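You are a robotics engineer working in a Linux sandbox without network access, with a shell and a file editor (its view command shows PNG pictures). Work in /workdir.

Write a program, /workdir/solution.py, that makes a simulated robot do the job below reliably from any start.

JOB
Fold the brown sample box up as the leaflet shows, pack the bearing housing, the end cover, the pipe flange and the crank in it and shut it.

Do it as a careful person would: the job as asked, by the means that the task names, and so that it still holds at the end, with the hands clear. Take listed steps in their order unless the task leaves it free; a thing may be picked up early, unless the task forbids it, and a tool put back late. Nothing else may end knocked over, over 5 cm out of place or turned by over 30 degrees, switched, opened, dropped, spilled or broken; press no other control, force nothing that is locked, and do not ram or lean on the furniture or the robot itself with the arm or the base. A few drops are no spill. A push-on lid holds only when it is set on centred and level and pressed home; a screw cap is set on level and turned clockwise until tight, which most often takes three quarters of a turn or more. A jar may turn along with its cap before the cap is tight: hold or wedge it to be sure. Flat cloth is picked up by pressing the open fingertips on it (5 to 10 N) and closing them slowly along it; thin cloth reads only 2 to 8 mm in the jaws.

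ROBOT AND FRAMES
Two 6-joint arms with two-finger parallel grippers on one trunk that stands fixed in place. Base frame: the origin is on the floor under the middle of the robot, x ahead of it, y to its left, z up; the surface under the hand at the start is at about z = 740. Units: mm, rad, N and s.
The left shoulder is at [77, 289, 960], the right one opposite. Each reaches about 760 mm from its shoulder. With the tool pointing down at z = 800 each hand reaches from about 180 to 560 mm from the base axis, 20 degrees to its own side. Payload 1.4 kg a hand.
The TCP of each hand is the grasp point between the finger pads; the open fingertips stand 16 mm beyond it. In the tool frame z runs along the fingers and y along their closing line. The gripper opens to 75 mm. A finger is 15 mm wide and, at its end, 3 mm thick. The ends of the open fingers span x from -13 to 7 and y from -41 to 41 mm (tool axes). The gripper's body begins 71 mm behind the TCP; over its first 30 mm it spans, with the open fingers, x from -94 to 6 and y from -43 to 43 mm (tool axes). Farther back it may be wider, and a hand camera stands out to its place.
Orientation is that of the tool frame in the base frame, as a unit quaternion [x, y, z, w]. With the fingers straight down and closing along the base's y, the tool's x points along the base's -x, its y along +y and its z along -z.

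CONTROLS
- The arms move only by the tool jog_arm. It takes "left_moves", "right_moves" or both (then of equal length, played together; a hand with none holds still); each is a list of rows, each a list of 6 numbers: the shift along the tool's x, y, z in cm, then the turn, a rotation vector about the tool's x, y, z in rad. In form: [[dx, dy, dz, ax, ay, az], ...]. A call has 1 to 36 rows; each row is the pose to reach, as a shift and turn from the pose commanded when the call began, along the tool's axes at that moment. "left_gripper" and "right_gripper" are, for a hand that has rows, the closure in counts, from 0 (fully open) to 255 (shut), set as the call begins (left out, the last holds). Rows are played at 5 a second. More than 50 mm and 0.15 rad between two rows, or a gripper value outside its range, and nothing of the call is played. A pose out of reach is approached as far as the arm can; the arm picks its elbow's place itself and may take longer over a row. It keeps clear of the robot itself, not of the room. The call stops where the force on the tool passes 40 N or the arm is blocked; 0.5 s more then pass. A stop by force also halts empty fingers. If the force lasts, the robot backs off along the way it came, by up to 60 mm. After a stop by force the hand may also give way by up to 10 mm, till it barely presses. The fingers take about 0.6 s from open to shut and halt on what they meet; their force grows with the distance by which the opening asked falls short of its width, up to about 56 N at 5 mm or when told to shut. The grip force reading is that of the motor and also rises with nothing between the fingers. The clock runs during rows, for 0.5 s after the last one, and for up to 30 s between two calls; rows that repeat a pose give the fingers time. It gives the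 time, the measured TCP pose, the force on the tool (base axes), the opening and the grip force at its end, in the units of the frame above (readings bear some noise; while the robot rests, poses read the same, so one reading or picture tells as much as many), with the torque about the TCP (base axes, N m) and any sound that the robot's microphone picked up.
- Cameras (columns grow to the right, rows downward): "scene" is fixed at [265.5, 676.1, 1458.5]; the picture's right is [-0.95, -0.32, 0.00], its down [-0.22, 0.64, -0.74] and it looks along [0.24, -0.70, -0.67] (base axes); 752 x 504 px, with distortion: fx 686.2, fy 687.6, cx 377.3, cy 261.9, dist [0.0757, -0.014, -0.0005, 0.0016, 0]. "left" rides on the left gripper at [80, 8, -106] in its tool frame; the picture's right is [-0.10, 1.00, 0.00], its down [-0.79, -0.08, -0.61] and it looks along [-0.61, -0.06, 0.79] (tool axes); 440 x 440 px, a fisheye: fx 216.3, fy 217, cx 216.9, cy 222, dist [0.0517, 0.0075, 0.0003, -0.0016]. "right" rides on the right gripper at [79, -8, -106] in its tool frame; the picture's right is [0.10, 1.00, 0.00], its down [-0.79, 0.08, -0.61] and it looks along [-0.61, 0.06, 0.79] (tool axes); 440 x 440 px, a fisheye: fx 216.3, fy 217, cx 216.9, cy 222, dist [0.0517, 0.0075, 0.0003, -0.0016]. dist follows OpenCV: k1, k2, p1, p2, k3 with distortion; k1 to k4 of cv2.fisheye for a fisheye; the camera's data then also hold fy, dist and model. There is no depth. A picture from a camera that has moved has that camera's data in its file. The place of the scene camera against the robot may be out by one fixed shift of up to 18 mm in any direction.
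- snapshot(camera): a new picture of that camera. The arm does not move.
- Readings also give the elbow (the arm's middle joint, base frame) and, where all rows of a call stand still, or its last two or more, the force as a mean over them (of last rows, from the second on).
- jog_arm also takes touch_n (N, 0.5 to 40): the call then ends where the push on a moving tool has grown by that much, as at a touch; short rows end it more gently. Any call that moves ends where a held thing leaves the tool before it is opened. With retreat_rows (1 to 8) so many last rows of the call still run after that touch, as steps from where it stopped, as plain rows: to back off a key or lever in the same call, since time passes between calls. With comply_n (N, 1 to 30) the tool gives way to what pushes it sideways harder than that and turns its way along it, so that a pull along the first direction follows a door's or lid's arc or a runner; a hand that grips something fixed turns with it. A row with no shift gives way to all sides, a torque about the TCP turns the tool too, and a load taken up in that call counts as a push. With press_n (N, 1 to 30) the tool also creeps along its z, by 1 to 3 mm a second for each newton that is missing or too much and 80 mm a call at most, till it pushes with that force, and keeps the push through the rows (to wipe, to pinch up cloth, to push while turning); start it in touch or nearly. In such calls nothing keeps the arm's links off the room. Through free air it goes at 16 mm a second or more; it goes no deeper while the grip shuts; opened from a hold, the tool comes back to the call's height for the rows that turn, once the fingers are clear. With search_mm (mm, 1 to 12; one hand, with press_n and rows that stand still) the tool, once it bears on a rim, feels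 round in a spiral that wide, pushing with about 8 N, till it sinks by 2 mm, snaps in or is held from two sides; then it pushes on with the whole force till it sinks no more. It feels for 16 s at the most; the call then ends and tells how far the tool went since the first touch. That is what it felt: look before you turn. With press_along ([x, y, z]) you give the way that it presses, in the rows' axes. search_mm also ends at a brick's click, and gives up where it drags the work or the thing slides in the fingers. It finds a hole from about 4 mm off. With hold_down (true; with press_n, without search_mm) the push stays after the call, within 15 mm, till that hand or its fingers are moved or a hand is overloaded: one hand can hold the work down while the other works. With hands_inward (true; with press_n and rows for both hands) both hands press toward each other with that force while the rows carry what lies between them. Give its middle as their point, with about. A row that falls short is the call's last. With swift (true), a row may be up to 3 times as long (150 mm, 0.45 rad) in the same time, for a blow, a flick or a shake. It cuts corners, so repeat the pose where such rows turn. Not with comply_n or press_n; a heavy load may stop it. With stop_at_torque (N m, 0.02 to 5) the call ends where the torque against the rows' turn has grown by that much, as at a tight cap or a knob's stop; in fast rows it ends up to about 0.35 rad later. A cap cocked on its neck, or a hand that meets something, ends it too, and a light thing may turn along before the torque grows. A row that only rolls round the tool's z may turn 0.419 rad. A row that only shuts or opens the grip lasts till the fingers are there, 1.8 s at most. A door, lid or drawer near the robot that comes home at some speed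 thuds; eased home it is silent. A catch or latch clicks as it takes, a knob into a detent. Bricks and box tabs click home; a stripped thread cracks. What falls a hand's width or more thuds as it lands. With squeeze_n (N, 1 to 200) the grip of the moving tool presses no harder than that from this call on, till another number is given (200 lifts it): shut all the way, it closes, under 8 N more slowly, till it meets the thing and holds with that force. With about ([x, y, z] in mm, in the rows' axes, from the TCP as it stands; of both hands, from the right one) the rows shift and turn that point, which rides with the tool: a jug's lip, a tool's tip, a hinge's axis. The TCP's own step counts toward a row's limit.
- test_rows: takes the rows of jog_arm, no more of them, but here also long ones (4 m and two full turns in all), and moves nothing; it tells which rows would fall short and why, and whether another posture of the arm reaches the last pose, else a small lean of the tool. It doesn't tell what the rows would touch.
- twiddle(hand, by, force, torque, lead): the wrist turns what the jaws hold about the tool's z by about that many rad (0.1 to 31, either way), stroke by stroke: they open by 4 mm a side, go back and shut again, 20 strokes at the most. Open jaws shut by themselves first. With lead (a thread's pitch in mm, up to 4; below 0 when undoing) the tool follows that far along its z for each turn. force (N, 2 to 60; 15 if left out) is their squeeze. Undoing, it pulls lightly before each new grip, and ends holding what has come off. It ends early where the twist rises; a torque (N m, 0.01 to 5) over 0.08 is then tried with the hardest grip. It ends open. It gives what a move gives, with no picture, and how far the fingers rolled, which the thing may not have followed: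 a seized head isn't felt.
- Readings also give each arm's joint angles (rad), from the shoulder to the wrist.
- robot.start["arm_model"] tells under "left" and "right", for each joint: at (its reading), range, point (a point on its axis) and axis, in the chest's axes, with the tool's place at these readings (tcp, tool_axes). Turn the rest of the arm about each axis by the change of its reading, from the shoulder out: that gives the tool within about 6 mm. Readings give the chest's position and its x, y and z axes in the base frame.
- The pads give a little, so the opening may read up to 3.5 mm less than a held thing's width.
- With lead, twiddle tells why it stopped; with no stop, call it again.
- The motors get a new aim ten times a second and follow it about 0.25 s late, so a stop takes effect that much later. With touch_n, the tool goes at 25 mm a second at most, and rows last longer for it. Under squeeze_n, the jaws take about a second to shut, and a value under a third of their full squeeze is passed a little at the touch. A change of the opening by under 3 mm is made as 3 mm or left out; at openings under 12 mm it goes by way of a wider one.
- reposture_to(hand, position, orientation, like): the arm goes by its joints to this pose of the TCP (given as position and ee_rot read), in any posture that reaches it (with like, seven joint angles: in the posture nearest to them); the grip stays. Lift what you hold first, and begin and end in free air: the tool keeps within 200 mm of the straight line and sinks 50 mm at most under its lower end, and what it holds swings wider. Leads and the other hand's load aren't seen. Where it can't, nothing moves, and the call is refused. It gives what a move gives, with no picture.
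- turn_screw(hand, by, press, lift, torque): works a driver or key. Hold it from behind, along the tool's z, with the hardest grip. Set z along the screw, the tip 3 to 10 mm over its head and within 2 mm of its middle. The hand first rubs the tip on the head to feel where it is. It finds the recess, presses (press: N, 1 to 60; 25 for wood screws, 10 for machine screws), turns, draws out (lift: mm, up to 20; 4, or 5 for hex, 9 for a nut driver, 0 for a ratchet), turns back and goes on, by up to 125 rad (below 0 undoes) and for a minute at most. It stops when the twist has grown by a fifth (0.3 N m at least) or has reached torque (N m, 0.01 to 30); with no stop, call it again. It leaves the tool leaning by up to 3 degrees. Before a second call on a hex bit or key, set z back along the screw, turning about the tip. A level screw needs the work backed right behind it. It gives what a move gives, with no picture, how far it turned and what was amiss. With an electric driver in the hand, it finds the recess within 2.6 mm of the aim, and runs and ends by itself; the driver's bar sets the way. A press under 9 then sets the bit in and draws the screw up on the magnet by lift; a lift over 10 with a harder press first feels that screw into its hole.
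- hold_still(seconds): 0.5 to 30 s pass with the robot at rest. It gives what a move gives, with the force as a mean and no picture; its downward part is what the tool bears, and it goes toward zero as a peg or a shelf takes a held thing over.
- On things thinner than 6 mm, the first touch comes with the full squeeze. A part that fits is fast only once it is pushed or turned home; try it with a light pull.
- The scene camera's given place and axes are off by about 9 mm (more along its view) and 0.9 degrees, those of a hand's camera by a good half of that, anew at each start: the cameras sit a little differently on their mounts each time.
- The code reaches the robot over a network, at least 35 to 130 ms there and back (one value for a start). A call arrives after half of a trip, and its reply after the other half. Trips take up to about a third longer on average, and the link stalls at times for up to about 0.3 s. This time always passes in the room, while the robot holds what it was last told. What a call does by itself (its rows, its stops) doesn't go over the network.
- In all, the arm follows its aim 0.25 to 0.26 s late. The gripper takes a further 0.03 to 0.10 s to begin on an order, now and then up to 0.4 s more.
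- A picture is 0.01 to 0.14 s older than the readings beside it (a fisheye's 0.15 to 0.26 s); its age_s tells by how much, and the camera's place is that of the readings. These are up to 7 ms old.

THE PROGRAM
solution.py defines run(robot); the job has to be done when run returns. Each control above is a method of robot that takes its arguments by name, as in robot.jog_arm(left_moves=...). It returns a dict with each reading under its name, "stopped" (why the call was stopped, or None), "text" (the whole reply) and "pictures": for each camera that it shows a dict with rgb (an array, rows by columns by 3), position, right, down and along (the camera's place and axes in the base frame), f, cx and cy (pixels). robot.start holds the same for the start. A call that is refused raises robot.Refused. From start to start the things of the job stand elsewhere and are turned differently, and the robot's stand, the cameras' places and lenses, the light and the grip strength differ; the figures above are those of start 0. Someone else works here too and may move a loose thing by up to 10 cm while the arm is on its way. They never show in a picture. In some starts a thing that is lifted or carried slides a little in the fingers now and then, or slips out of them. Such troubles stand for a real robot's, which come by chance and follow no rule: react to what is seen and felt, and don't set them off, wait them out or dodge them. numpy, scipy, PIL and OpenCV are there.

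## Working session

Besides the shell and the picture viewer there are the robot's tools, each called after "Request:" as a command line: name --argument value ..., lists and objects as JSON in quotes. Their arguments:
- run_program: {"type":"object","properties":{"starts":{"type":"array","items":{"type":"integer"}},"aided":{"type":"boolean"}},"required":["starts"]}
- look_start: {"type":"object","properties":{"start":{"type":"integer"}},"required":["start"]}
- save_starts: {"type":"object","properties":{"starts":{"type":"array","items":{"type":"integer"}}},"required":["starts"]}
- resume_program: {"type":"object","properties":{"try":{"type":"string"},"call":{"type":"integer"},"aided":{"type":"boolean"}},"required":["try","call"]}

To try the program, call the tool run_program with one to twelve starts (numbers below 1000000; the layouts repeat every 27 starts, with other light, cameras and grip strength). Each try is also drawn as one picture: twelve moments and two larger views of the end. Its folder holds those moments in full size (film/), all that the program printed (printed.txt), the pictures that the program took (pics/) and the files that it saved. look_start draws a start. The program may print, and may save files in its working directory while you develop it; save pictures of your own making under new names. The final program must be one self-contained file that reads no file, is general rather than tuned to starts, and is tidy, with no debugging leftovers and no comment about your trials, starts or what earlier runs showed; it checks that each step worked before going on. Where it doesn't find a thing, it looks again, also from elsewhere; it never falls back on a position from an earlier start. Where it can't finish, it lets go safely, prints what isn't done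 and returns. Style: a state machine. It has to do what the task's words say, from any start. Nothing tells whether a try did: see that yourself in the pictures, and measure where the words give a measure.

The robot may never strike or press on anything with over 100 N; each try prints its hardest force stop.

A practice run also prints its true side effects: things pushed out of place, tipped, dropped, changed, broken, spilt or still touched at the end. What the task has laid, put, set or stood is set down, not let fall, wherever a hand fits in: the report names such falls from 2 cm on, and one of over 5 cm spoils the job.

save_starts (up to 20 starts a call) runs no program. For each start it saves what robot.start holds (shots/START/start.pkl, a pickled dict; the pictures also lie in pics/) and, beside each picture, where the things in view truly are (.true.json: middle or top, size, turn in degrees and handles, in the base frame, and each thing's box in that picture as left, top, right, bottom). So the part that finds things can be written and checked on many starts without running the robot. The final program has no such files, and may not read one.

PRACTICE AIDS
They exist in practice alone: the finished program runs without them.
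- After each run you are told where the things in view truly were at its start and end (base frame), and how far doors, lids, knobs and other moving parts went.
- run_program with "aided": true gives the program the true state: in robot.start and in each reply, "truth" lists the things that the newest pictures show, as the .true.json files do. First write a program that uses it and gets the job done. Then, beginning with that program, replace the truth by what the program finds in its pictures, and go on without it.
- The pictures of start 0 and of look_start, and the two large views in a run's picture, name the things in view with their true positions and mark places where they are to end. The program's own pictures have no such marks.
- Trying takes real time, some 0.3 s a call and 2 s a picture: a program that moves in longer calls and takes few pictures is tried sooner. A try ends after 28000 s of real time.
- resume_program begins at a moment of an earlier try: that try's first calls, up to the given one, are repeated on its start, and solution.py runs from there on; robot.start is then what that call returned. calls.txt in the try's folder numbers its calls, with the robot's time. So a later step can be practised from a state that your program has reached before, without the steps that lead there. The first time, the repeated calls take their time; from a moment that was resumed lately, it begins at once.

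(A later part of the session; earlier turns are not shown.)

```bash
cd /workdir; ls; ls runs; wc -l src/*
```

```text
__pycache__
cam0.py
dev.py
fit0.py
geo0.py
geo1.py
kin0.py
kin1.py
kin2.py
last.sh
mk.sh
mont.py
pics
runs
shots
solution.py
src
start0
stiff.py
v
003_start3
004_start3
005_start3
006_start3
007_start3
008_start3
009_start3
010_start3
011_start3
012_start3
013_start3
014_start3
015_start3
016_start3
017_start3
018_start3
  323 src/a_core.py
   78 src/b_box.py
  223 src/c_ops.py
   21 src/e1.py
   21 src/x_cal.py
   61 src/x_dev.py
   64 src/x_lib.py
  791 total
```

```bash
cd /workdir; cat src/a_core.py
```

```text
"""Folds the brown sample box as its leaflet shows, packs four parts in it and shuts it.

Lengths are in mm; angles are in degrees unless they belong to a joint. Poses are 4x4 matrices.
"""
import cv2
import numpy as np
from scipy import ndimage, optimize
from scipy.spatial.transform import Rotation

SIDES = ("left", "right")
STIFFNESS = np.array([80.0, 80, 80, 10, 10, 10])    # N m/rad, from the shoulder to the wrist
FRICTION = np.array([0.5, 0.8, 0.8, 0.1, 0.1, 0.1])  # N m
TIP = np.array([0.0, 0, 16])                        # the end of the shut fingers, in the tool's frame
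WRIST = np.array([-44.0, 0, -167])                  # where the last two joints' axes meet
SPAN = 75.0                                         # the widest opening
TABLE = 740.0


class Trouble(Exception):
    """A step did not work out."""


# ---------------------------------------------------------------- geometry

def vec(*values):
    return np.array(values, float)


def unit(v):
    v = np.asarray(v, float)
    return v / np.linalg.norm(v, axis=-1, keepdims=True)


def sind(a):
    return np.sin(np.radians(a))


def cosd(a):
    return np.cos(np.radians(a))


def wrap(a, period=360.0):
    return (a + period / 2) % period - period / 2


def exp_rot(v):
    return cv2.Rodrigues(np.asarray(v, float))[0]


def log_rot(r):
    w = vec(r[2, 1] - r[1, 2], r[0, 2] - r[2, 0], r[1, 0] - r[0, 1]) / 2
    s, c = np.linalg.norm(w), (np.trace(r) - 1) / 2
    if c < -0.99:
        return Rotation.from_matrix(r).as_rotvec()
    return w * (np.arctan2(s, c) / s if s > 1e-9 else 1.0)


def turn(axis, degrees):
    return exp_rot(unit(axis) * np.radians(degrees))


def rot_x(a):
    return turn((1, 0, 0), a)


def rot_y(a):
    return turn((0, 1, 0), a)


def rot_z(a):
    return turn((0, 0, 1), a)


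def pose(position=(0, 0, 0), rotation=None):
    t = np.eye(4)
    t[:3, 3] = position
    if rotation is not None:
        t[:3, :3] = rotation
    return t


def nudge(x):
    """The pose of a shift (mm) and a rotation vector (degrees)."""
    return pose(x[:3], exp_rot(np.radians(x[3:6])))


def inverse(t):
    return pose(-t[:3, :3].T @ t[:3, 3], t[:3, :3].T)


def apply(t, points):
    return np.asarray(points, float) @ t[:3, :3].T + t[:3, 3]


def shifted(t, shift):
    return pose(t[:3, 3] + shift, t[:3, :3])


def orthonormal(r):
    u, _, v = np.linalg.svd(r)
    return u @ v


def blend(a, b, s):
    r = a[:3, :3] @ exp_rot(s * log_rot(a[:3, :3].T @ b[:3, :3]))
    return pose(a[:3, 3] + s * (b[:3, 3] - a[:3, 3]), r)


def gap(a, b):
    """Distance (mm) and angle (degrees) between two poses."""
    return (np.linalg.norm(a[:3, 3] - b[:3, 3]),
            np.degrees(np.linalg.norm(log_rot(a[:3, :3].T @ b[:3, :3]))))


def heading(v):
    return np.degrees(np.arctan2(v[1], v[0]))


def pointing_down(facing):
    """Tool axes with the fingers down and the camera's side toward the given heading."""
    return rot_z(facing) @ np.diag([1.0, -1.0, -1.0])


# ---------------------------------------------------------------- arms

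class Chain:
    """The nominal kinematics of one arm."""

    def __init__(self, model, chest):
        used = [i for i, axis in enumerate(model["axis"]) if np.any(axis)]
        self.used = used
        self.at = np.array(model["at"])[used]
        self.low, self.high = np.array(model["range"])[used].T
        self.axes = unit(np.array(model["axis"])[used])
        self.points = np.array(model["point"])[used] + chest
        self.tool = pose(np.add(model["tcp"], chest), orthonormal(np.transpose(model["tool_axes"])))
        self.shoulder = self.points[0]

    def frames(self, q):
        """The tool's pose with each joint's axis and a point on it."""
        r, t = np.eye(3), np.zeros(3)
        axes, points = np.empty((6, 3)), np.empty((6, 3))
        for i in range(6):
            axes[i], points[i] = r @ self.axes[i], r @ self.points[i] + t
            r = r @ exp_rot(self.axes[i] * (q[i] - self.at[i]))
            t = points[i] - r @ self.points[i]
        return pose(t, r) @ self.tool, axes, points

    def forward(self, q):
        return self.frames(q)[0]

    def jacobian(self, q):
        tool, axes, points = self.frames(q)
        return tool, np.vstack([np.cross(axes, tool[:3, 3] - points).T, axes.T])

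    def guess(self, target):
        """Rough joint angles for a pose with the fingers more or less down."""
        def bearings(tool):
            wrist = apply(tool, WRIST) - self.shoulder
            return heading(wrist), wrap(heading(tool[:3, 0]) - heading(-wrist))
        q = self.at.copy()
        q[1:5] = 0.7, 1.4, 1.0, np.pi / 2
        swing, roll = np.radians(np.subtract(bearings(target), bearings(self.tool)))
        q[0] += swing * np.sign(self.axes[0, 2])
        q[5] += roll * np.sign(self.axes[5, 2])
        return q

    def solve(self, target, seed):
        """Joint angles for a pose, near the seed and regardless of limits; None if too far."""
        q = np.array(seed, float)
        for _ in range(40):
            tool, jac = self.jacobian(q)
            error = np.r_[target[:3, 3] - tool[:3, 3], 200 * log_rot(target[:3, :3] @ tool[:3, :3].T)]
            if np.abs(error).max() < 0.02:
                return q
            jac[3:] *= 200
            step = np.linalg.solve(jac.T @ jac + 4 * np.eye(6), jac.T @ error)
            q += step * min(1.0, 0.5 / np.abs(step).max())
        return None

    def margin(self, q):
        return -1.0 if q is None else float(np.minimum(q - self.low, self.high - q).min())


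class Hand:
    """One arm: its readings, what it was last told, and how far its readings are off."""

    def __init__(self, name, start):
        self.name = name
        self.sign = 1 if name == "left" else -1
        self.chain = Chain(start["arm_model"][name], np.array(start["chest position"]))
        self.offsets = np.zeros(6)
        self.shift = np.zeros(3)
        self.mount = np.eye(4)
        self.closure = 0
        self.q = None
        self.travel = np.zeros(6)
        self.read(start)
        self.sent, self.sent_q = self.reading.copy(), self.q.copy()

    def read(self, reply):
        name = self.name
        self.reading = pose(reply[name + "_position"], Rotation.from_quat(reply[name + "_ee_rot"]).as_matrix())
        q = np.array(reply[name + "_joint angles"])[self.chain.used]
        if self.q is not None:
            self.travel = np.clip(self.travel + (q - self.q) / 0.004, -1, 1)
        self.q = q
        self.width = reply[name + "_gripper_width"]
        self.force = np.array(reply.get(name + "_mean force", reply[name + "_contact_force"]))

    def true_pose(self, q):
        return shifted(self.chain.forward(q + self.offsets), self.shift)

    @property
    def pose(self):
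        """Where the tool is."""
        return self.true_pose(self.q)

    @property
    def aim(self):
        """Where the tool would be if nothing held it back."""
        return self.true_pose(self.sent_q)

    def joints_for(self, target, seed=None):
        seed = self.chain.guess(target) if seed is None else seed + self.offsets
        q = self.chain.solve(shifted(target, -self.shift), seed)
        return None if q is None else q - self.offsets

    def ease(self, targets):
        """How far (rad) the joints stay from their limits at all of these poses."""
        return min(self.chain.margin(self.joints_for(t)) for t in targets)

    def lever(self, q, point):
        """Joint torques (N m) for each newton that a point of the tool exerts."""
        tool, axes, points = self.chain.frames(q + self.offsets)
        return np.cross(axes, apply(tool, point) - points) / 1000

    def pressing(self, target, force, point=TIP):
        """The aim that makes the soft joints exert a force while the tool is at the target."""
        q = self.joints_for(target)
        if q is None:
            raise Trouble(f"the {self.name} hand can't reach {target[:3, 3].round()}")
        return self.true_pose(q + self.lever(q, point) @ force / STIFFNESS)

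    def push(self, point=TIP):
        """The force that a point of the tool exerts, told by how far the joints give."""
        torque = STIFFNESS * (self.sent_q - self.q)
        return np.linalg.lstsq(self.lever(self.q, point) / FRICTION[:, None], torque / FRICTION, rcond=None)[0]


class Rig:
    """Moves the hands through true poses."""

    def __init__(self, robot):
        self.robot = robot
        self.hands = {name: Hand(name, robot.start) for name in SIDES}
        self.left, self.right = self.hands["left"], self.hands["right"]

    def call(self, control, **arguments):
        reply = getattr(self.robot, control)(**arguments)
        if "clock" in reply:
            for hand in self.hands.values():
                hand.read(reply)
        return reply

    def other(self, hand):
        return self.right if hand is self.left else self.left

    def reposture(self, hand, target):
        q = hand.joints_for(target)
        hand.sent, hand.sent_q = hand.chain.forward(q), q
        self.call("reposture_to", hand=hand.name, position=hand.sent[:3, 3].tolist(),
                  orientation=Rotation.from_matrix(hand.sent[:3, :3]).as_quat().tolist())

    def travel(self, targets, height=110.0, **options):
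        """Takes hands to their targets by way of a height above the table, swinging the joints."""
        paths = {}
        for hand, target in targets.items():
            ends = [shifted(t, (0, 0, max(0.0, TABLE + height - apply(t, TIP)[2]))) for t in (hand.aim, target)]
            first, last = hand.joints_for(ends[0], hand.sent_q), hand.joints_for(ends[1])
            if first is None or hand.chain.margin(last) < 0:
                raise Trouble(f"the {hand.name} hand can't get to {target[:3, 3].round()}")
            paths[hand] = ends, first, last
        count = max(int(np.abs(last - first).max() / 0.13) + 2 for _, first, last in paths.values())
        self.move({h: [h.true_pose(q) for q in np.linspace(first, last, count)] + [targets[h]]
                   for h, (_, first, last) in paths.items()}, step=45, turn_step=8.3, **options)

    def move(self, paths, step=30.0, turn_step=7.0, rest=0, grip=None, **options):
        """Plays the hands' lists of poses together; step is the longest way of one row."""
        paths = {h: [h.aim] + ([p] if isinstance(p, np.ndarray) else list(p)) for h, p in paths.items()}
        count = max(map(len, paths.values()))
        paths = {h: p + p[-1:] * (count - len(p)) for h, p in paths.items()}
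        rows = {h: [h.sent_q] for h in paths}
        for i in range(1, count):
            spans = np.array([gap(p[i - 1], p[i]) for p in paths.values()]) / (step, turn_step)
            parts = int(np.ceil(spans.max() - 1e-2))
            for hand, path in paths.items():
                for k in range(1, parts + 1):
                    target = blend(path[i - 1], path[i], k / parts)
                    q = hand.joints_for(target, rows[hand][-1])
                    if hand.chain.margin(q) < 0.005:
                        raise Trouble(f"the {hand.name} hand can't reach {target[:3, 3].round()}")
                    rows[hand].append(q)
        rows = {h: (r[1:] or r) + r[-1:] * rest for h, r in rows.items()}
        for hand, opening in (grip or {}).items():
            hand.closure = int(np.clip(round(255 * (1 - opening / SPAN)), 0, 255))
        for first in range(0, max(map(len, rows.values())), 36):
            self.play({h: r[first:first + 36] for h, r in rows.items()}, options)

    def play(self, rows, options):
        arguments = dict(options)
        for hand, joints in rows.items():
            poses = [hand.chain.forward(q) for q in joints]
            steps = [inverse(hand.sent) @ p for p in poses]
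            arguments[hand.name + "_moves"] = [np.r_[s[:3, 3] / 10, log_rot(s[:3, :3])].tolist() for s in steps]
            arguments[hand.name + "_gripper"] = hand.closure
            hand.sent, hand.sent_q = poses[-1], joints[-1]
        reply = self.call("jog_arm", **arguments)
        short = [key for key in reply if "out of reach" in key]
        if reply["stopped"] or short:
            for hand in rows:
                hand.sent, hand.sent_q = hand.reading.copy(), hand.q.copy()
            raise Trouble(reply["stopped"] or reply[short[0]])
```

```bash
cd /workdir; cat src/b_box.py src/c_ops.py
```

```text
# ---------------------------------------------------------------- the box

CARD = 2.8


class Panel:
    """A piece of the flat blank (x to the box's right, y toward its lid) and the crease it turns about."""

    def __init__(self, parent, outline, crease=(0, 0), inward=0, width=0.0, length=0.0):
        self.parent, self.width, self.length = parent, width, length
        self.outline = np.array(outline, float)
        self.hinge = pose((*crease, CARD / 2), rot_z(inward))

    def mirrored(self):
        return Panel(self.parent.replace("left", "right"), self.outline[::-1] * (-1, 1),
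                     self.hinge[:2, 3] * (-1, 1), 180 - heading(self.hinge[:, 0]), self.width, self.length)


def symmetric(half):
    return half + [(-x, y) for x, y in half[::-1]]


PANELS = {
    "base": Panel(None, symmetric([(96.5, -76.5), (96.5, 76.5)])),
    "left side": Panel("base", [(-96.5, -73), (-96.5, 73), (-135.3, 73), (-135.3, -73)], (-96.5, 0), 0, 38.8, 146),
    "left front ear": Panel("left side", [(-100, -73.1), (-133.7, -73.1), (-133.7, -104), (-124, -123.4),
                                          (-100, -123.4)], (-117, -73.1), 90, 50.3, 34),
    "left back ear": Panel("left side", [(-100, 73.1), (-100, 120.3), (-124, 120.3), (-133.6, 100),
                                         (-133.6, 73.1)], (-117, 73.1), -90, 47.2, 34),
    "front wall": Panel("base", symmetric([(97.7, -115.6), (97.7, -76.5)]), (0, -76.5), 90, 39.1, 195),
    "wall top": Panel("front wall", symmetric([(93.5, -122.5), (93.5, -115.6)]), (0, -115.6), 90, 6.9, 187),
    "inner wall": Panel("wall top", symmetric([(36, -159.2), (36, -162.2), (70.5, -162.2), (70.5, -159.2),
                                               (90.7, -159.2), (90.7, -122.5)]), (0, -122.5), 90, 36.7, 181),
    "back wall": Panel("base", symmetric([(97, 76.5), (97, 115.6)]), (0, 76.5), -90, 39.1, 194),
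    "lid": Panel("back wall", symmetric([(92.5, 115.6), (92.5, 258.8)]), (0, 115.6), -90, 143.2, 185),
    "left wing": Panel("lid", [(-92.1, 121.5), (-92.1, 252.5), (-123.3, 240.5), (-123.3, 157), (-115, 141),
                               (-107, 130), (-100, 124)], (-92.1, 197), 0, 31.2, 131),
    "flap": Panel("lid", symmetric([(87, 258.8), (76, 291.7)]), (0, 258.8), -90, 32.9, 174),
}
PANELS.update({name.replace("left", "right"): panel.mirrored() for name, panel in PANELS.items() if "left" in name})


def crease_moment(angle):
    """What a new crease resists with when it is bent that far, in N mm for each mm of its length."""
    return np.interp(angle, (0, 21, 90, 180), (0, 0.55, 1.0, 1.25))


def springback(peak):
    """Where a crease comes to rest after it was bent that far."""
    return np.interp(peak, (21, 88, 180), (0, 50, 107))


class Box:
    """Where the box lies and how far its creases are folded."""

    def __init__(self, place, angles=None):
        self.place = place
        self.angles = dict.fromkeys(PANELS, 0.0) | (angles or {})

    def bent(self, angles):
        return Box(self.place, self.angles | angles)

    def hinge(self, name):
        """The frame of a crease: x toward the parent panel, y along the crease, z off the inner face."""
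        return self.frame(PANELS[name].parent) @ PANELS[name].hinge

    def leaf(self, name):
        """The crease's frame as it turns with its panel, which lies along -x."""
        return self.hinge(name) @ pose(rotation=rot_y(self.angles[name]))

    def frame(self, name):
        """Carries points of the flat blank to where this panel has them now."""
        return self.place if name == "base" else self.leaf(name) @ inverse(PANELS[name].hinge)

    def point(self, x, y, z=0.0):
        return apply(self.place, (x, y, z))


# ---------------------------------------------------------------- folding

def across(frame, point, lean, way, offset=TIP):
    """The tool closing across a crease, with its offset at a point of the crease's frame.

    A positive lean turns it the way the panel folds. With way 1 the tool's y points to the parent panel."""
    r = rot_y(lean) @ pointing_down(90 * way)
    return frame @ pose(np.asarray(point, float) - r @ offset, r)


def fingertip(way, opening, back=0.0):
    """The inner edge of a finger's end (way 1: the finger on the tool's +y), or of its pad further back."""
    return vec(0, way * opening / 2, TIP[2] - back)


def best_way(hand, frame, points):
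    """Which way round the hand gets more easily to these (point, lean) pairs."""
    return max((1, -1), key=lambda way: hand.ease([across(frame, p, lean, way) for p, lean in points]))


class Folder:
    def __init__(self, rig, box):
        self.rig, self.box = rig, box

    def hold(self, hand, point, toward, force=22.0):
        """Pins the card to the table with the shut fingers, their flat side toward the other hand's work."""
        frame = pose(point, rot_z(heading(toward)))
        target = across(frame, (0, 0, 0), -8, best_way(hand, frame, [((0, 0, 0), -8)]))
        self.rig.travel({hand: shifted(target, (0, 0, 20))}, grip={hand: 0})
        self.rig.move({hand: [target, hand.pressing(target, vec(0, 0, -force))]}, step=14)

    def lift(self, hand, name, along=0.0, roll=34.0):
        """Pinches a flat panel between its edge and its crease and tips it up."""
        rig, frame = self.rig, self.box.hinge(name)
        width = PANELS[name].width * cosd(self.box.angles[name])
        heel = vec(4, along, CARD / 2)
        way = best_way(hand, frame, [(heel, 0), (heel, roll)])
        level = -np.degrees(CARD / (width + 4)) - 1

        def at(lean, opening, force, rise=0.0):
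            finger = fingertip(way, opening)
            return hand.pressing(across(frame, heel + (0, 0, rise), lean, way, finger), vec(0, 0, -force), finger)

        wide = width + 11
        rig.travel({hand: at(level, wide, 0, 25)}, grip={hand: wide}, squeeze_n=200)
        rig.move({hand: [at(level, wide, 0, 5), at(level, wide, 3), at(level, wide, 10)]}, step=12)
        rig.move({hand: at(level, wide - 6, 10)}, grip={hand: wide - 22}, rest=3, squeeze_n=6)
        width = hand.width
        rig.move({hand: at(level, width, 19)}, step=12)
        rig.move({hand: hand.aim}, grip={hand: width - 9}, squeeze_n=16)
        rig.move({hand: at(roll, width - 4, 19)}, step=45, turn_step=6)
        REP(hand, 'rolled')
        rig.move({hand: at(roll, width - 4, 4)}, step=20)
        rig.move({hand: [at(roll - 8, width + 10, 3), at(roll / 2, width + 16, 0, 8), at(0, wide, 0, 40)]},
                 grip={hand: width + 16}, squeeze_n=200)
        REP(hand, 'lifted')

    def sweep(self, hand, name, stages, along=0.0, lean=(-30.0, -30.0), opening=24.0, dwell=4.0):
        """Gets a finger behind a panel that stands off the table and pushes it through these stages."""
        rig, box = self.rig, self.box
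        chain = list(stages[-1])
        frame = box.hinge(chain[0])
        local, axes = inverse(frame), frame[:3, :3]
        width = PANELS[name].width
        begin = np.array([box.angles[k] for k in chain])
        keys = np.array([begin] + [v for v in ([s[k] for k in chain] for s in stages) if sum(v) > begin.sum()])
        slopes = keys.sum(1)
        edge = apply(local @ box.leaf(name), (-width, along, -CARD / 2))
        depth = float(np.clip((edge[2] + CARD / 2 - 2) / cosd(lean[0]), 2, 9))

        def state(slope):
            return {k: np.interp(slope, slopes, keys[:, i]) for i, k in enumerate(chain)}

        def contact(slope, angles=None):
            """The tool's pose, the force that it takes and the finger's point of contact."""
            angles = angles or state(slope)
            bent = box.bent(angles)
            tilt = np.interp(slope, (100, max(slopes[-1], 101)), lean)
            on_edge = slope < 90 + tilt
            finger = fingertip(-way, opening, depth if on_edge else 0)
            point = apply(local @ bent.leaf(name), (-width + (0 if on_edge else depth), along, -CARD / 2))
            arms = np.array([point - (local @ bent.hinge(k))[:3, 3] for k in chain])
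            moments = [crease_moment(angles[k]) * PANELS[k].length for k in chain]
            push = np.linalg.lstsq(np.c_[arms[:, 2], -arms[:, 0]], moments, rcond=0.1)[0]
            force = vec(push[0], 0, push[1]) + 1.5 * on_edge * vec(cosd(slope), 0, -sind(slope))
            return across(frame, point, tilt, way, finger), axes @ force, finger

        last = apply(local @ box.bent(state(slopes[-1])).leaf(name), (-width, along, 0))
        way = best_way(hand, frame, [(edge, lean[0]), (last, lean[1])])
        marks = np.arange(slopes[0], slopes[-1] + 1.5, 3)
        track = np.array([apply(contact(s)[0], fingertip(-way, opening)) for s in marks])
        outside = shifted(contact(slopes[0])[0], -10 * axes[:, 0])
        rig.travel({hand: shifted(outside, (0, 0, 25))}, grip={hand: opening})
        rig.move({hand: outside}, step=10)
        slope, extra, final = slopes[0], 0.0, 0
        for _ in range(len(marks) // 4 + 3):
            goal = min(slope + 24, slopes[-1])
            path = []
            for s in np.linspace(slope, goal, 4)[1:]:
                target, force, finger = contact(s)
                i = min(int((s - slopes[0]) / 3), len(track) - 2)
                forward = unit(track[i + 1] - track[i])
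                drag = vec(0, 0, 1.5 * np.clip(3 * forward[2], -1, 1))
                path.append(hand.pressing(target, force + drag + extra * forward, finger))
            rig.move({hand: path}, step=12)
            if VERBOSE: REP(hand, f'sweep {goal:.0f} extra {extra:.1f}', finger, target)
            slope = marks[np.argmin(np.linalg.norm(track - apply(hand.pose, fingertip(-way, opening)), axis=1))]
            extra = float(np.clip(extra + 0.1 * (goal - slope), -3, 5))
            final += goal == slopes[-1]
            if slope > slopes[-1] - 3 or final == 3:
                break
        if dwell:
            rig.call("hold_still", seconds=dwell)
        REP(hand, f'peak {slope:.0f}', finger, target)
        peak = state(slope)
        path = []
        for s in np.linspace(0.2, 1, 5):
            angles = {k: v + (springback(v) - 6 - v) * s for k, v in peak.items()}
            target, force, finger = contact(sum(angles.values()), angles)
            path.append(hand.pressing(target, force * (1 - s), finger))
        rig.move({hand: path + [shifted(path[-1], axes @ vec(-12, 0, 35))]}, step=15)
        REP(hand, 'swept')

    def tuck_ear(self, hand, name, peak=148.0):
        """Sweeps an ear of a raised side in with the shut, upright fingers."""
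        box = self.box
        angles = np.linspace(box.angles[name] - 15, peak, 15)
        leaves = [box.bent({name: a}).leaf(name) for a in angles]
        top = np.sign(leaves[0][2, 1])
        final = heading(leaves[-1][:, 2])

        def path(facing):
            r = pointing_down(facing)
            poses = []
            for leaf in leaves:
                normal = unit(leaf[:3, 2] * (1, 1, 0))
                seen = r.T @ normal
                bulk = max(7 * seen[0], -14 * seen[0]) + 6 * abs(seen[1])
                point = apply(leaf, (-30, 16 * top, -CARD / 2)) - bulk * normal - (0, 0, 14)
                poses.append(pose(point - r @ TIP, r))
            return poses

        poses = max((path(final + turned) for turned in (0, 90, -90)), key=lambda p: min(0.3, hand.ease(p[::7])))
        self.rig.travel({hand: shifted(poses[0], (0, 0, 35))}, grip={hand: 0}, height=70)
        self.rig.move({hand: poses}, step=12)
        self.rig.call("hold_still", seconds=4)
        REP(hand, 'ear', TIP, poses[-1])
        self.rig.move({hand: poses[-2:-8:-1] + [shifted(poses[-7], (0, 0, 35))]}, step=15)
        REP(hand, 'ear done')

    def roll_in(self, hand, along=0.0):
        """Turns the curled inner wall down behind the front wall and squeezes its tabs home."""
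        rig, box = self.rig, self.box
        frame = box.hinge("front wall")
        local, axes = inverse(frame), frame[:3, :3]
        chain = ("front wall", "wall top", "inner wall")
        begin = np.array([box.angles[k] for k in chain])
        opening = 30.0
        way = best_way(hand, frame, [((-10, along, 60), 0), ((10, along, 10), 0)])
        finger = fingertip(way, opening + 3)
        path = []
        for s in np.linspace(0, 1, 6):
            leaf = local @ box.bent(dict(zip(chain, begin + s * (vec(90, 48, 45) - begin)))).leaf("inner wall")
            target = across(frame, apply(leaf, (-20, along, -CARD / 2)), 0, way, finger)
            path.append(hand.pressing(target, axes @ (s * vec(1.5, 0, -6)), finger))
        rig.travel({hand: shifted(path[0], axes @ vec(-8, 0, 14))}, grip={hand: opening})
        rig.move({hand: path}, step=10)
        REP(hand, 'on top', finger)
        for z in (35, 25, 15, 10):
            down = across(frame, (-3, along, z), 0, way, fingertip(-way, opening))
            rig.move({hand: hand.pressing(down, axes @ vec(2, 0, -7), finger)}, step=8)
            REP(hand, 'down', finger)
        shut = across(frame, (3.5, along, 12), 0, way)
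        rig.move({hand: hand.pressing(shut, axes @ vec(3, 0, -2))}, step=6, rest=3, grip={hand: 0}, squeeze_n=30)
        REP(hand, 'shut')
        rig.move({hand: shut}, step=8)
        rig.move({hand: shut}, grip={hand: 30}, squeeze_n=200, rest=1)
        REP(hand, 'let go')
        rig.move({hand: shifted(shut, (0, 0, 60))})
        REP(hand, 'up')

    def drag(self, target):
        """Slides the flat blank under the fingertips of both hands."""
        rig, box = self.rig, self.box
        places = [blend(box.place, target, s) for s in np.linspace(0, 1, 9)]
        paths = {}
        for hand in rig.hands.values():
            spot = apply(inverse(box.place), box.point(0, 0, CARD) + (0, 85 * hand.sign, 0))
            r = pointing_down(180)
            tips = [pose(apply(p, spot) - r @ TIP, r) for p in places]
            pull = 2.2 * unit(tips[-1][:3, 3] - tips[0][:3, 3])
            paths[hand] = ([tips[0], hand.pressing(tips[0], vec(0, 0, -6))]
                           + [hand.pressing(t, pull + (0, 0, -6)) for t in tips]
                           + [hand.pressing(tips[-1], vec(0, 0, -6)), tips[-1], shifted(tips[-1], (0, 0, 30))])
        rig.travel({h: shifted(p[0], (0, 0, 20)) for h, p in paths.items()}, grip=dict.fromkeys(paths, 0))
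        rig.move(paths, step=12)
        REP(hand, 'dragged')

    def carry(self, target, walls, pivot):
        """Takes the box by a standing wall and slides it to another place, turning it about a pivot."""
        rig, box = self.rig, self.box
        middle = pose((*pivot, 0))
        places = [blend(box.place @ middle, target @ middle, s) @ inverse(middle) for s in np.linspace(0, 1, 13)]
        options = []
        for hand in rig.hands.values():
            for name in walls:
                for way in (1, -1):
                    grasp = inverse(box.place) @ across(box.leaf(name), (-24, 0, 0), -90, way)
                    path = [p @ grasp for p in places]
                    options.append((hand.ease(path[::3]), hand, path))
        _, hand, path = max(options, key=lambda o: o[0])
        P('carry ease', _)
        above = [t @ pose((0, 0, -30)) for t in (path[0], path[-1])]
        rig.travel({hand: above[0]}, grip={hand: 30})
        rig.move({hand: path[0]}, step=12)
        rig.move({hand: path[0]}, grip={hand: 0}, squeeze_n=20, rest=3)
        rig.move({hand: path}, step=20)
        REP(hand, 'carried')
        rig.move({hand: path[-1]}, grip={hand: 26}, squeeze_n=200)
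        rig.move({hand: above[1]}, step=15)
        REP(hand, 'released')
```

```bash
cd /workdir; cat src/x_dev.py src/e1.py; cat mk.sh last.sh
```

```text
import pickle, traceback
np.set_printoptions(precision=1,suppress=True,linewidth=220)
LOG=[];OUT=open('dbg.txt','w');G={}
def P(*a): print(*a,file=OUT);OUT.flush()
_call=Rig.call
def tname(n): return n.replace('brown sample box','').replace('lid wing','wing').replace('lid flap','flap').strip() or 'box'
def call(self,control,**k):
    r=_call(self,control,**k)
    self.truth=getattr(self,'truth',{})
    if 'truth' in r: self.fresh={tname(t['name']):t for t in r['truth']};self.truth.update(self.fresh)
    self.last=r if 'clock' in r else getattr(self,'last',None)
    for key,v in r.items():
        if ('sound' in key or 'heard' in key or 'microphone' in key) and v: P('   SOUND',key,v)
    LOG.append(dict(name=control,args=k,r={a:b for a,b in r.items() if a!='pictures'},q={h.name:h.q.copy() for h in self.hands.values()},sent={h.name:h.sent_q.copy() for h in self.hands.values()},travel={h.name:h.travel.copy() for h in self.hands.values()}))
    return r
Rig.call=call
CAL={'left': {'off': [-0.06, 0.82, -0.21, 2.56, 1.34, -5.16], 'mount': [-5.66, -4.02, 12.42, -0.48, 0.07, 0.21], 'base': [11.23, -5.07, 2.65]}, 'right': {'off': [-0.39, -0.01, 0.4, -2.62, -0.45, 2.18], 'mount': [-1.41, 1.44, 3.64, -0.18, -0.31, 0.05], 'base': [-8.04, -2.2, 0.85]}}
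SHORT={'left side':'LS','right side':'RS','left front ear':'LF','right front ear':'RF','left back ear':'LB','right back ear':'RB','front wall':'F','wall top':'T','inner wall':'I','back wall':'B','lid':'L','left wing':'LW','right wing':'RW','flap':'FL'}
def setup(robot,resume=None):
    g=Rig(robot);g.truth={};G['g']=g
    if resume:
        import glob
        LOG.extend(pickle.load(open(glob.glob(f'/workdir/runs/{resume[0]:03d}_*/log.pkl')[0],'rb'))[:resume[1]])
        for l in LOG:
            if 'truth' in l['r']: g.fresh={tname(t['name']):t for t in l['r']['truth']};g.truth.update(g.fresh)
            if 'clock' in l['r']: g.last=l['r']
            for h in g.hands.values(): h.closure=l['args'].get(h.name+'_gripper',h.closure)
    for h in g.hands.values():
        h.offsets=np.radians(CAL[h.name]['off']);h.shift=np.array(CAL[h.name]['base'])
        if resume: h.sent_q=LOG[-1]['sent'][h.name];h.sent=h.chain.forward(h.sent_q)
        else: g.reposture(h,shifted(h.pose,(0,0,1)))
    return g
def snap(g,c='scene'): return g.call('snapshot',camera=c)
def truebox(g):
    b=g.truth['box'];A=[(0,0)];Bp=[b['centre'][:2]]
    for n,p in PANELS.items():
        if n in g.fresh and p.parent=='base': A.append(p.hinge[:2,3]);Bp.append(g.fresh[n]['pivot'][:2])
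    A,Bp=np.array(A,float),np.array(Bp,float);yaw=b['yaw']
    if len(A)>2:
        a,c=A-A.mean(0),Bp-Bp.mean(0);yaw=np.degrees(np.arctan2((a[:,0]*c[:,1]-a[:,1]*c[:,0]).sum(),(a*c).sum()))
    r=rot_z(yaw);o=Bp.mean(0)-r[:2,:2]@A.mean(0)
    return Box(pose((*o,740),r),{n:g.truth[n]['now'] for n in SHORT if n in g.truth})
SEEN={}
def REP(h,tag,off=TIP,want=None):
    g=G['g'];B=truebox(g).place;Bi=inverse(B);b=g.truth['box']
    ch=[n for n,t in g.fresh.items() if n in SHORT and abs(t['now']-SEEN.get(n,0))>0.9]
    a=' '.join(f"{SHORT[n]}={g.fresh[n]['now']:.0f}" for n in ch)
    for n in ch: SEEN[n]=g.fresh[n]['now']
    p=apply(Bi@h.pose,off);e='' if want is None else f"err{p-apply(Bi@want,off)}"
    P(len(LOG),tag,h.name[0],p.round(0),e,'F',(Bi[:3,:3]@h.push(off)),f"w{h.width:.0f} g{g.last[h.name+'_finger_force']:.0f}",'|',a,'|',B[:2,3].round(0),f"{heading(B[:,0]):.1f}",b['tilt'] or '')
def run(robot):
    try: experiment(robot)
    except Exception: P(traceback.format_exc())
    pickle.dump(LOG,open('log.pkl','wb'))
def park(g,*hs):
    g.travel({h:pose((300,h.sign*260,740+150),pointing_down(180)) for h in hs})
def look(g,f,*cams):
    for c in cams or ('scene',): snap(g,c)
    f.box=truebox(g)
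VERBOSE=False
def experiment(robot):
    global VERBOSE
    g=setup(robot);L,R=g.left,g.right
    f=Folder(g,None);park(g,L,R);look(g,f,'scene','left','right')
    f.drag(pose((375,0,740),rot_z(-90)));park(g,L,R);look(g,f,'scene')
    for h,o,side in ((L,R,'left'),(R,L,'right')):
        n=side+' side'
        f.lift(h,n,along=-30*h.sign);look(g,f,side)
        f.hold(o,f.box.point(72*h.sign,0,CARD),f.box.place[:3,0]*-h.sign);look(g,f,side)
        f.sweep(h,n,[{n:141}]);look(g,f,side)
        for e in (' front ear',' back ear'):
            f.tuck_ear(h,side+e);look(g,f,side)
        f.sweep(h,n,[{n:92}],dwell=0);look(g,f,side)
        park(g,L,R);look(g,f,'scene')
    f.carry(pose((400,-55,740),rot_z(0)),('left side','right side'),(0,65));park(g,L,R);look(g,f,'scene','right')
    VERBOSE=True
    f.lift(R,'inner wall');look(g,f,'right')
    f.hold(L,f.box.point(0,70,CARD),-f.box.place[:3,1]);look(g,f,'right')
    S=lambda a,b,c:{'front wall':a,'wall top':b,'inner wall':c}
    f.sweep(R,'inner wall',[S(45,12,18),S(90,22,20),S(90,60,56),S(80,80,76)],lean=(-30,10));look(g,f,'right','scene')
    f.roll_in(R);look(g,f,'right','scene')
#!/bin/bash
cd /workdir/src; cat "$@" > ../solution.py; python3 -m py_compile ../solution.py
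#!/bin/bash
d=$(ls -d /workdir/runs/* | sort | tail -1); echo $d; cat $d/dbg.txt
```

```bash
cd /workdir; ./last.sh; tail -12 runs/018_start3/calls.txt | cut -c1-250; cat dev.py mont.py
```

```text
/workdir/runs/018_start3
8 dragged r [ 80. -24.  29.]  F [-0.1 -0.1  1.6] w0 g36 |  | [382.  -5.] -86.0 
16 rolled l [-111.  -32.   10.]  F [  0.2   0.3 -16.9] w35 g15 | LS=39 | [381.  -4.] -86.2 
18 lifted l [-121.  -31.   43.]  F [0.1 0.2 0.2] w52 g0 | LS=15 | [382.  -9.] -85.9 
33 peak 141 l [-71.   0.  24.] err[3.3 0.5 3.2] F [ 4.  -0.  -7.2] w24 g0 | LS=138 LB=-7 LF=-7 | [382.  -9.] -86.0 
34 swept l [-107.   -3.   68.]  F [-0.8  0.1  1.3] w24 g0 | LS=81 LF=-1 LB=-1 | [382.  -9.] -86.0 
38 ear l [-80. -59.  26.] err[-0.6 -6.5  0.4] F [-0.3  1.1 -1. ] w0 g40 | LF=137 LS=77 | [382.  -9.] -86.2 
39 ear done l [-76. -91.  60.]  F [ 0.  -0.1  1.9] w0 g40 | LF=79 | [382.  -9.] -86.2 
43 ear l [-82.  61.  27.] err[0.4 8.  0.2] F [ 0.3 -1.   0.1] w0 g40 | LB=140 LS=74 | [382.  -9.] -86.0 
44 ear done l [-80.  88.  58.]  F [ 0.4 -0.1  1.9] w0 g40 | LB=80 | [382.  -9.] -86.0 
48 peak 92 l [-93.   1.  39.] err[3.4 1.  7.9] F [ 5.6 -0.2 -4. ] w24 g1 | LS=92 | [382.  -9.] -86.0 
49 swept l [-121.   -2.   59.]  F [-0.9  0.1  1.2] w24 g0 | LS=81 | [382.  -9.] -86.0 
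58 rolled r [110. -32.  12.]  F [ -0.    0.5 -17.4] w35 g15 | RS=38 | [380. -13.] -85.7 
Traceback (most recent call last):
  File "solution.py", line 677, in run
    try: experiment(robot)
         ~~~~~~~~~~^^^^^^^
  File "solution.py", line 693, in experiment
    f.lift(h,n,along=-30*h.sign);look(g,f,side)
    ~~~~~~^^^^^^^^^^^^^^^^^^^^^^
  File "solution.py", line 456, in lift
    rig.move({hand: at(roll, width - 4, 4)}, step=20)
    ~~~~~~~~^^^^^^^^^^^^^^^^^^^^^^^^^^^^^^^^^^^^^^^^^
  File "solution.py", line 308, in move
    self.play({h: r[first:first + 36] for h, r in rows.items()}, options)
    ~~~~~~~~~^^^^^^^^^^^^^^^^^^^^^^^^^^^^^^^^^^^^^^^^^^^^^^^^^^^^^^^^^^^^
  File "solution.py", line 323, in play
    raise Trouble(reply["stopped"] or reply[short[0]])
<run_path>.Trouble: stopped in row 3 (right hand): the held thing left the tool; the commanded pose is now the measured one

48 94.6 s jog_arm
49 96.8 s jog_arm
50 96.9 s snapshot
51 99.4 s jog_arm
52 99.5 s snapshot
53 101.7 s jog_arm
54 103.4 s jog_arm
55 104.8 s jog_arm
56 105.9 s jog_arm
57 107.2 s jog_arm
58 109.5 s jog_arm
59 111.3 s jog_arm
import sys,glob,pickle,json,os
sys.path.insert(0,'/workdir')
import numpy as np,cv2
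np.set_printoptions(precision=2,suppress=True,linewidth=220)
def load(*names):
    ns={}
    exec(compile(''.join(open('/workdir/src/'+n).read() for n in names),'joined','exec'),ns)
    return ns
def loadpic(f):
    p=json.load(open(f.replace('.png','.json')));p['rgb']=cv2.imread(f)[...,::-1].copy();return p
def start(i): return pickle.load(open(f'/workdir/shots/{i}/start.pkl','rb'))
def rundir(n): return glob.glob(f'/workdir/runs/{n:03d}_*')[0]
import sys,cv2,numpy as np
def mont(files,cols,scale,out,labels=None):
    ims=[cv2.imread(f) if isinstance(f,str) else f for f in files]
    ims=[cv2.resize(i,None,fx=scale,fy=scale,interpolation=cv2.INTER_AREA if scale<1 else cv2.INTER_CUBIC) for i in ims]
    h=max(i.shape[0] for i in ims);w=max(i.shape[1] for i in ims)
    rows=(len(ims)+cols-1)//cols
    M=np.zeros((rows*h,cols*w,3),np.uint8)
    for k,i in enumerate(ims):
        r,c=divmod(k,cols); M[r*h:r*h+i.shape[0],c*w:c*w+i.shape[1]]=i
        if labels: cv2.putText(M,str(labels[k]),(c*w+4,r*h+16),0,0.55,(0,255,255),2)
    cv2.imwrite(out,M)
```

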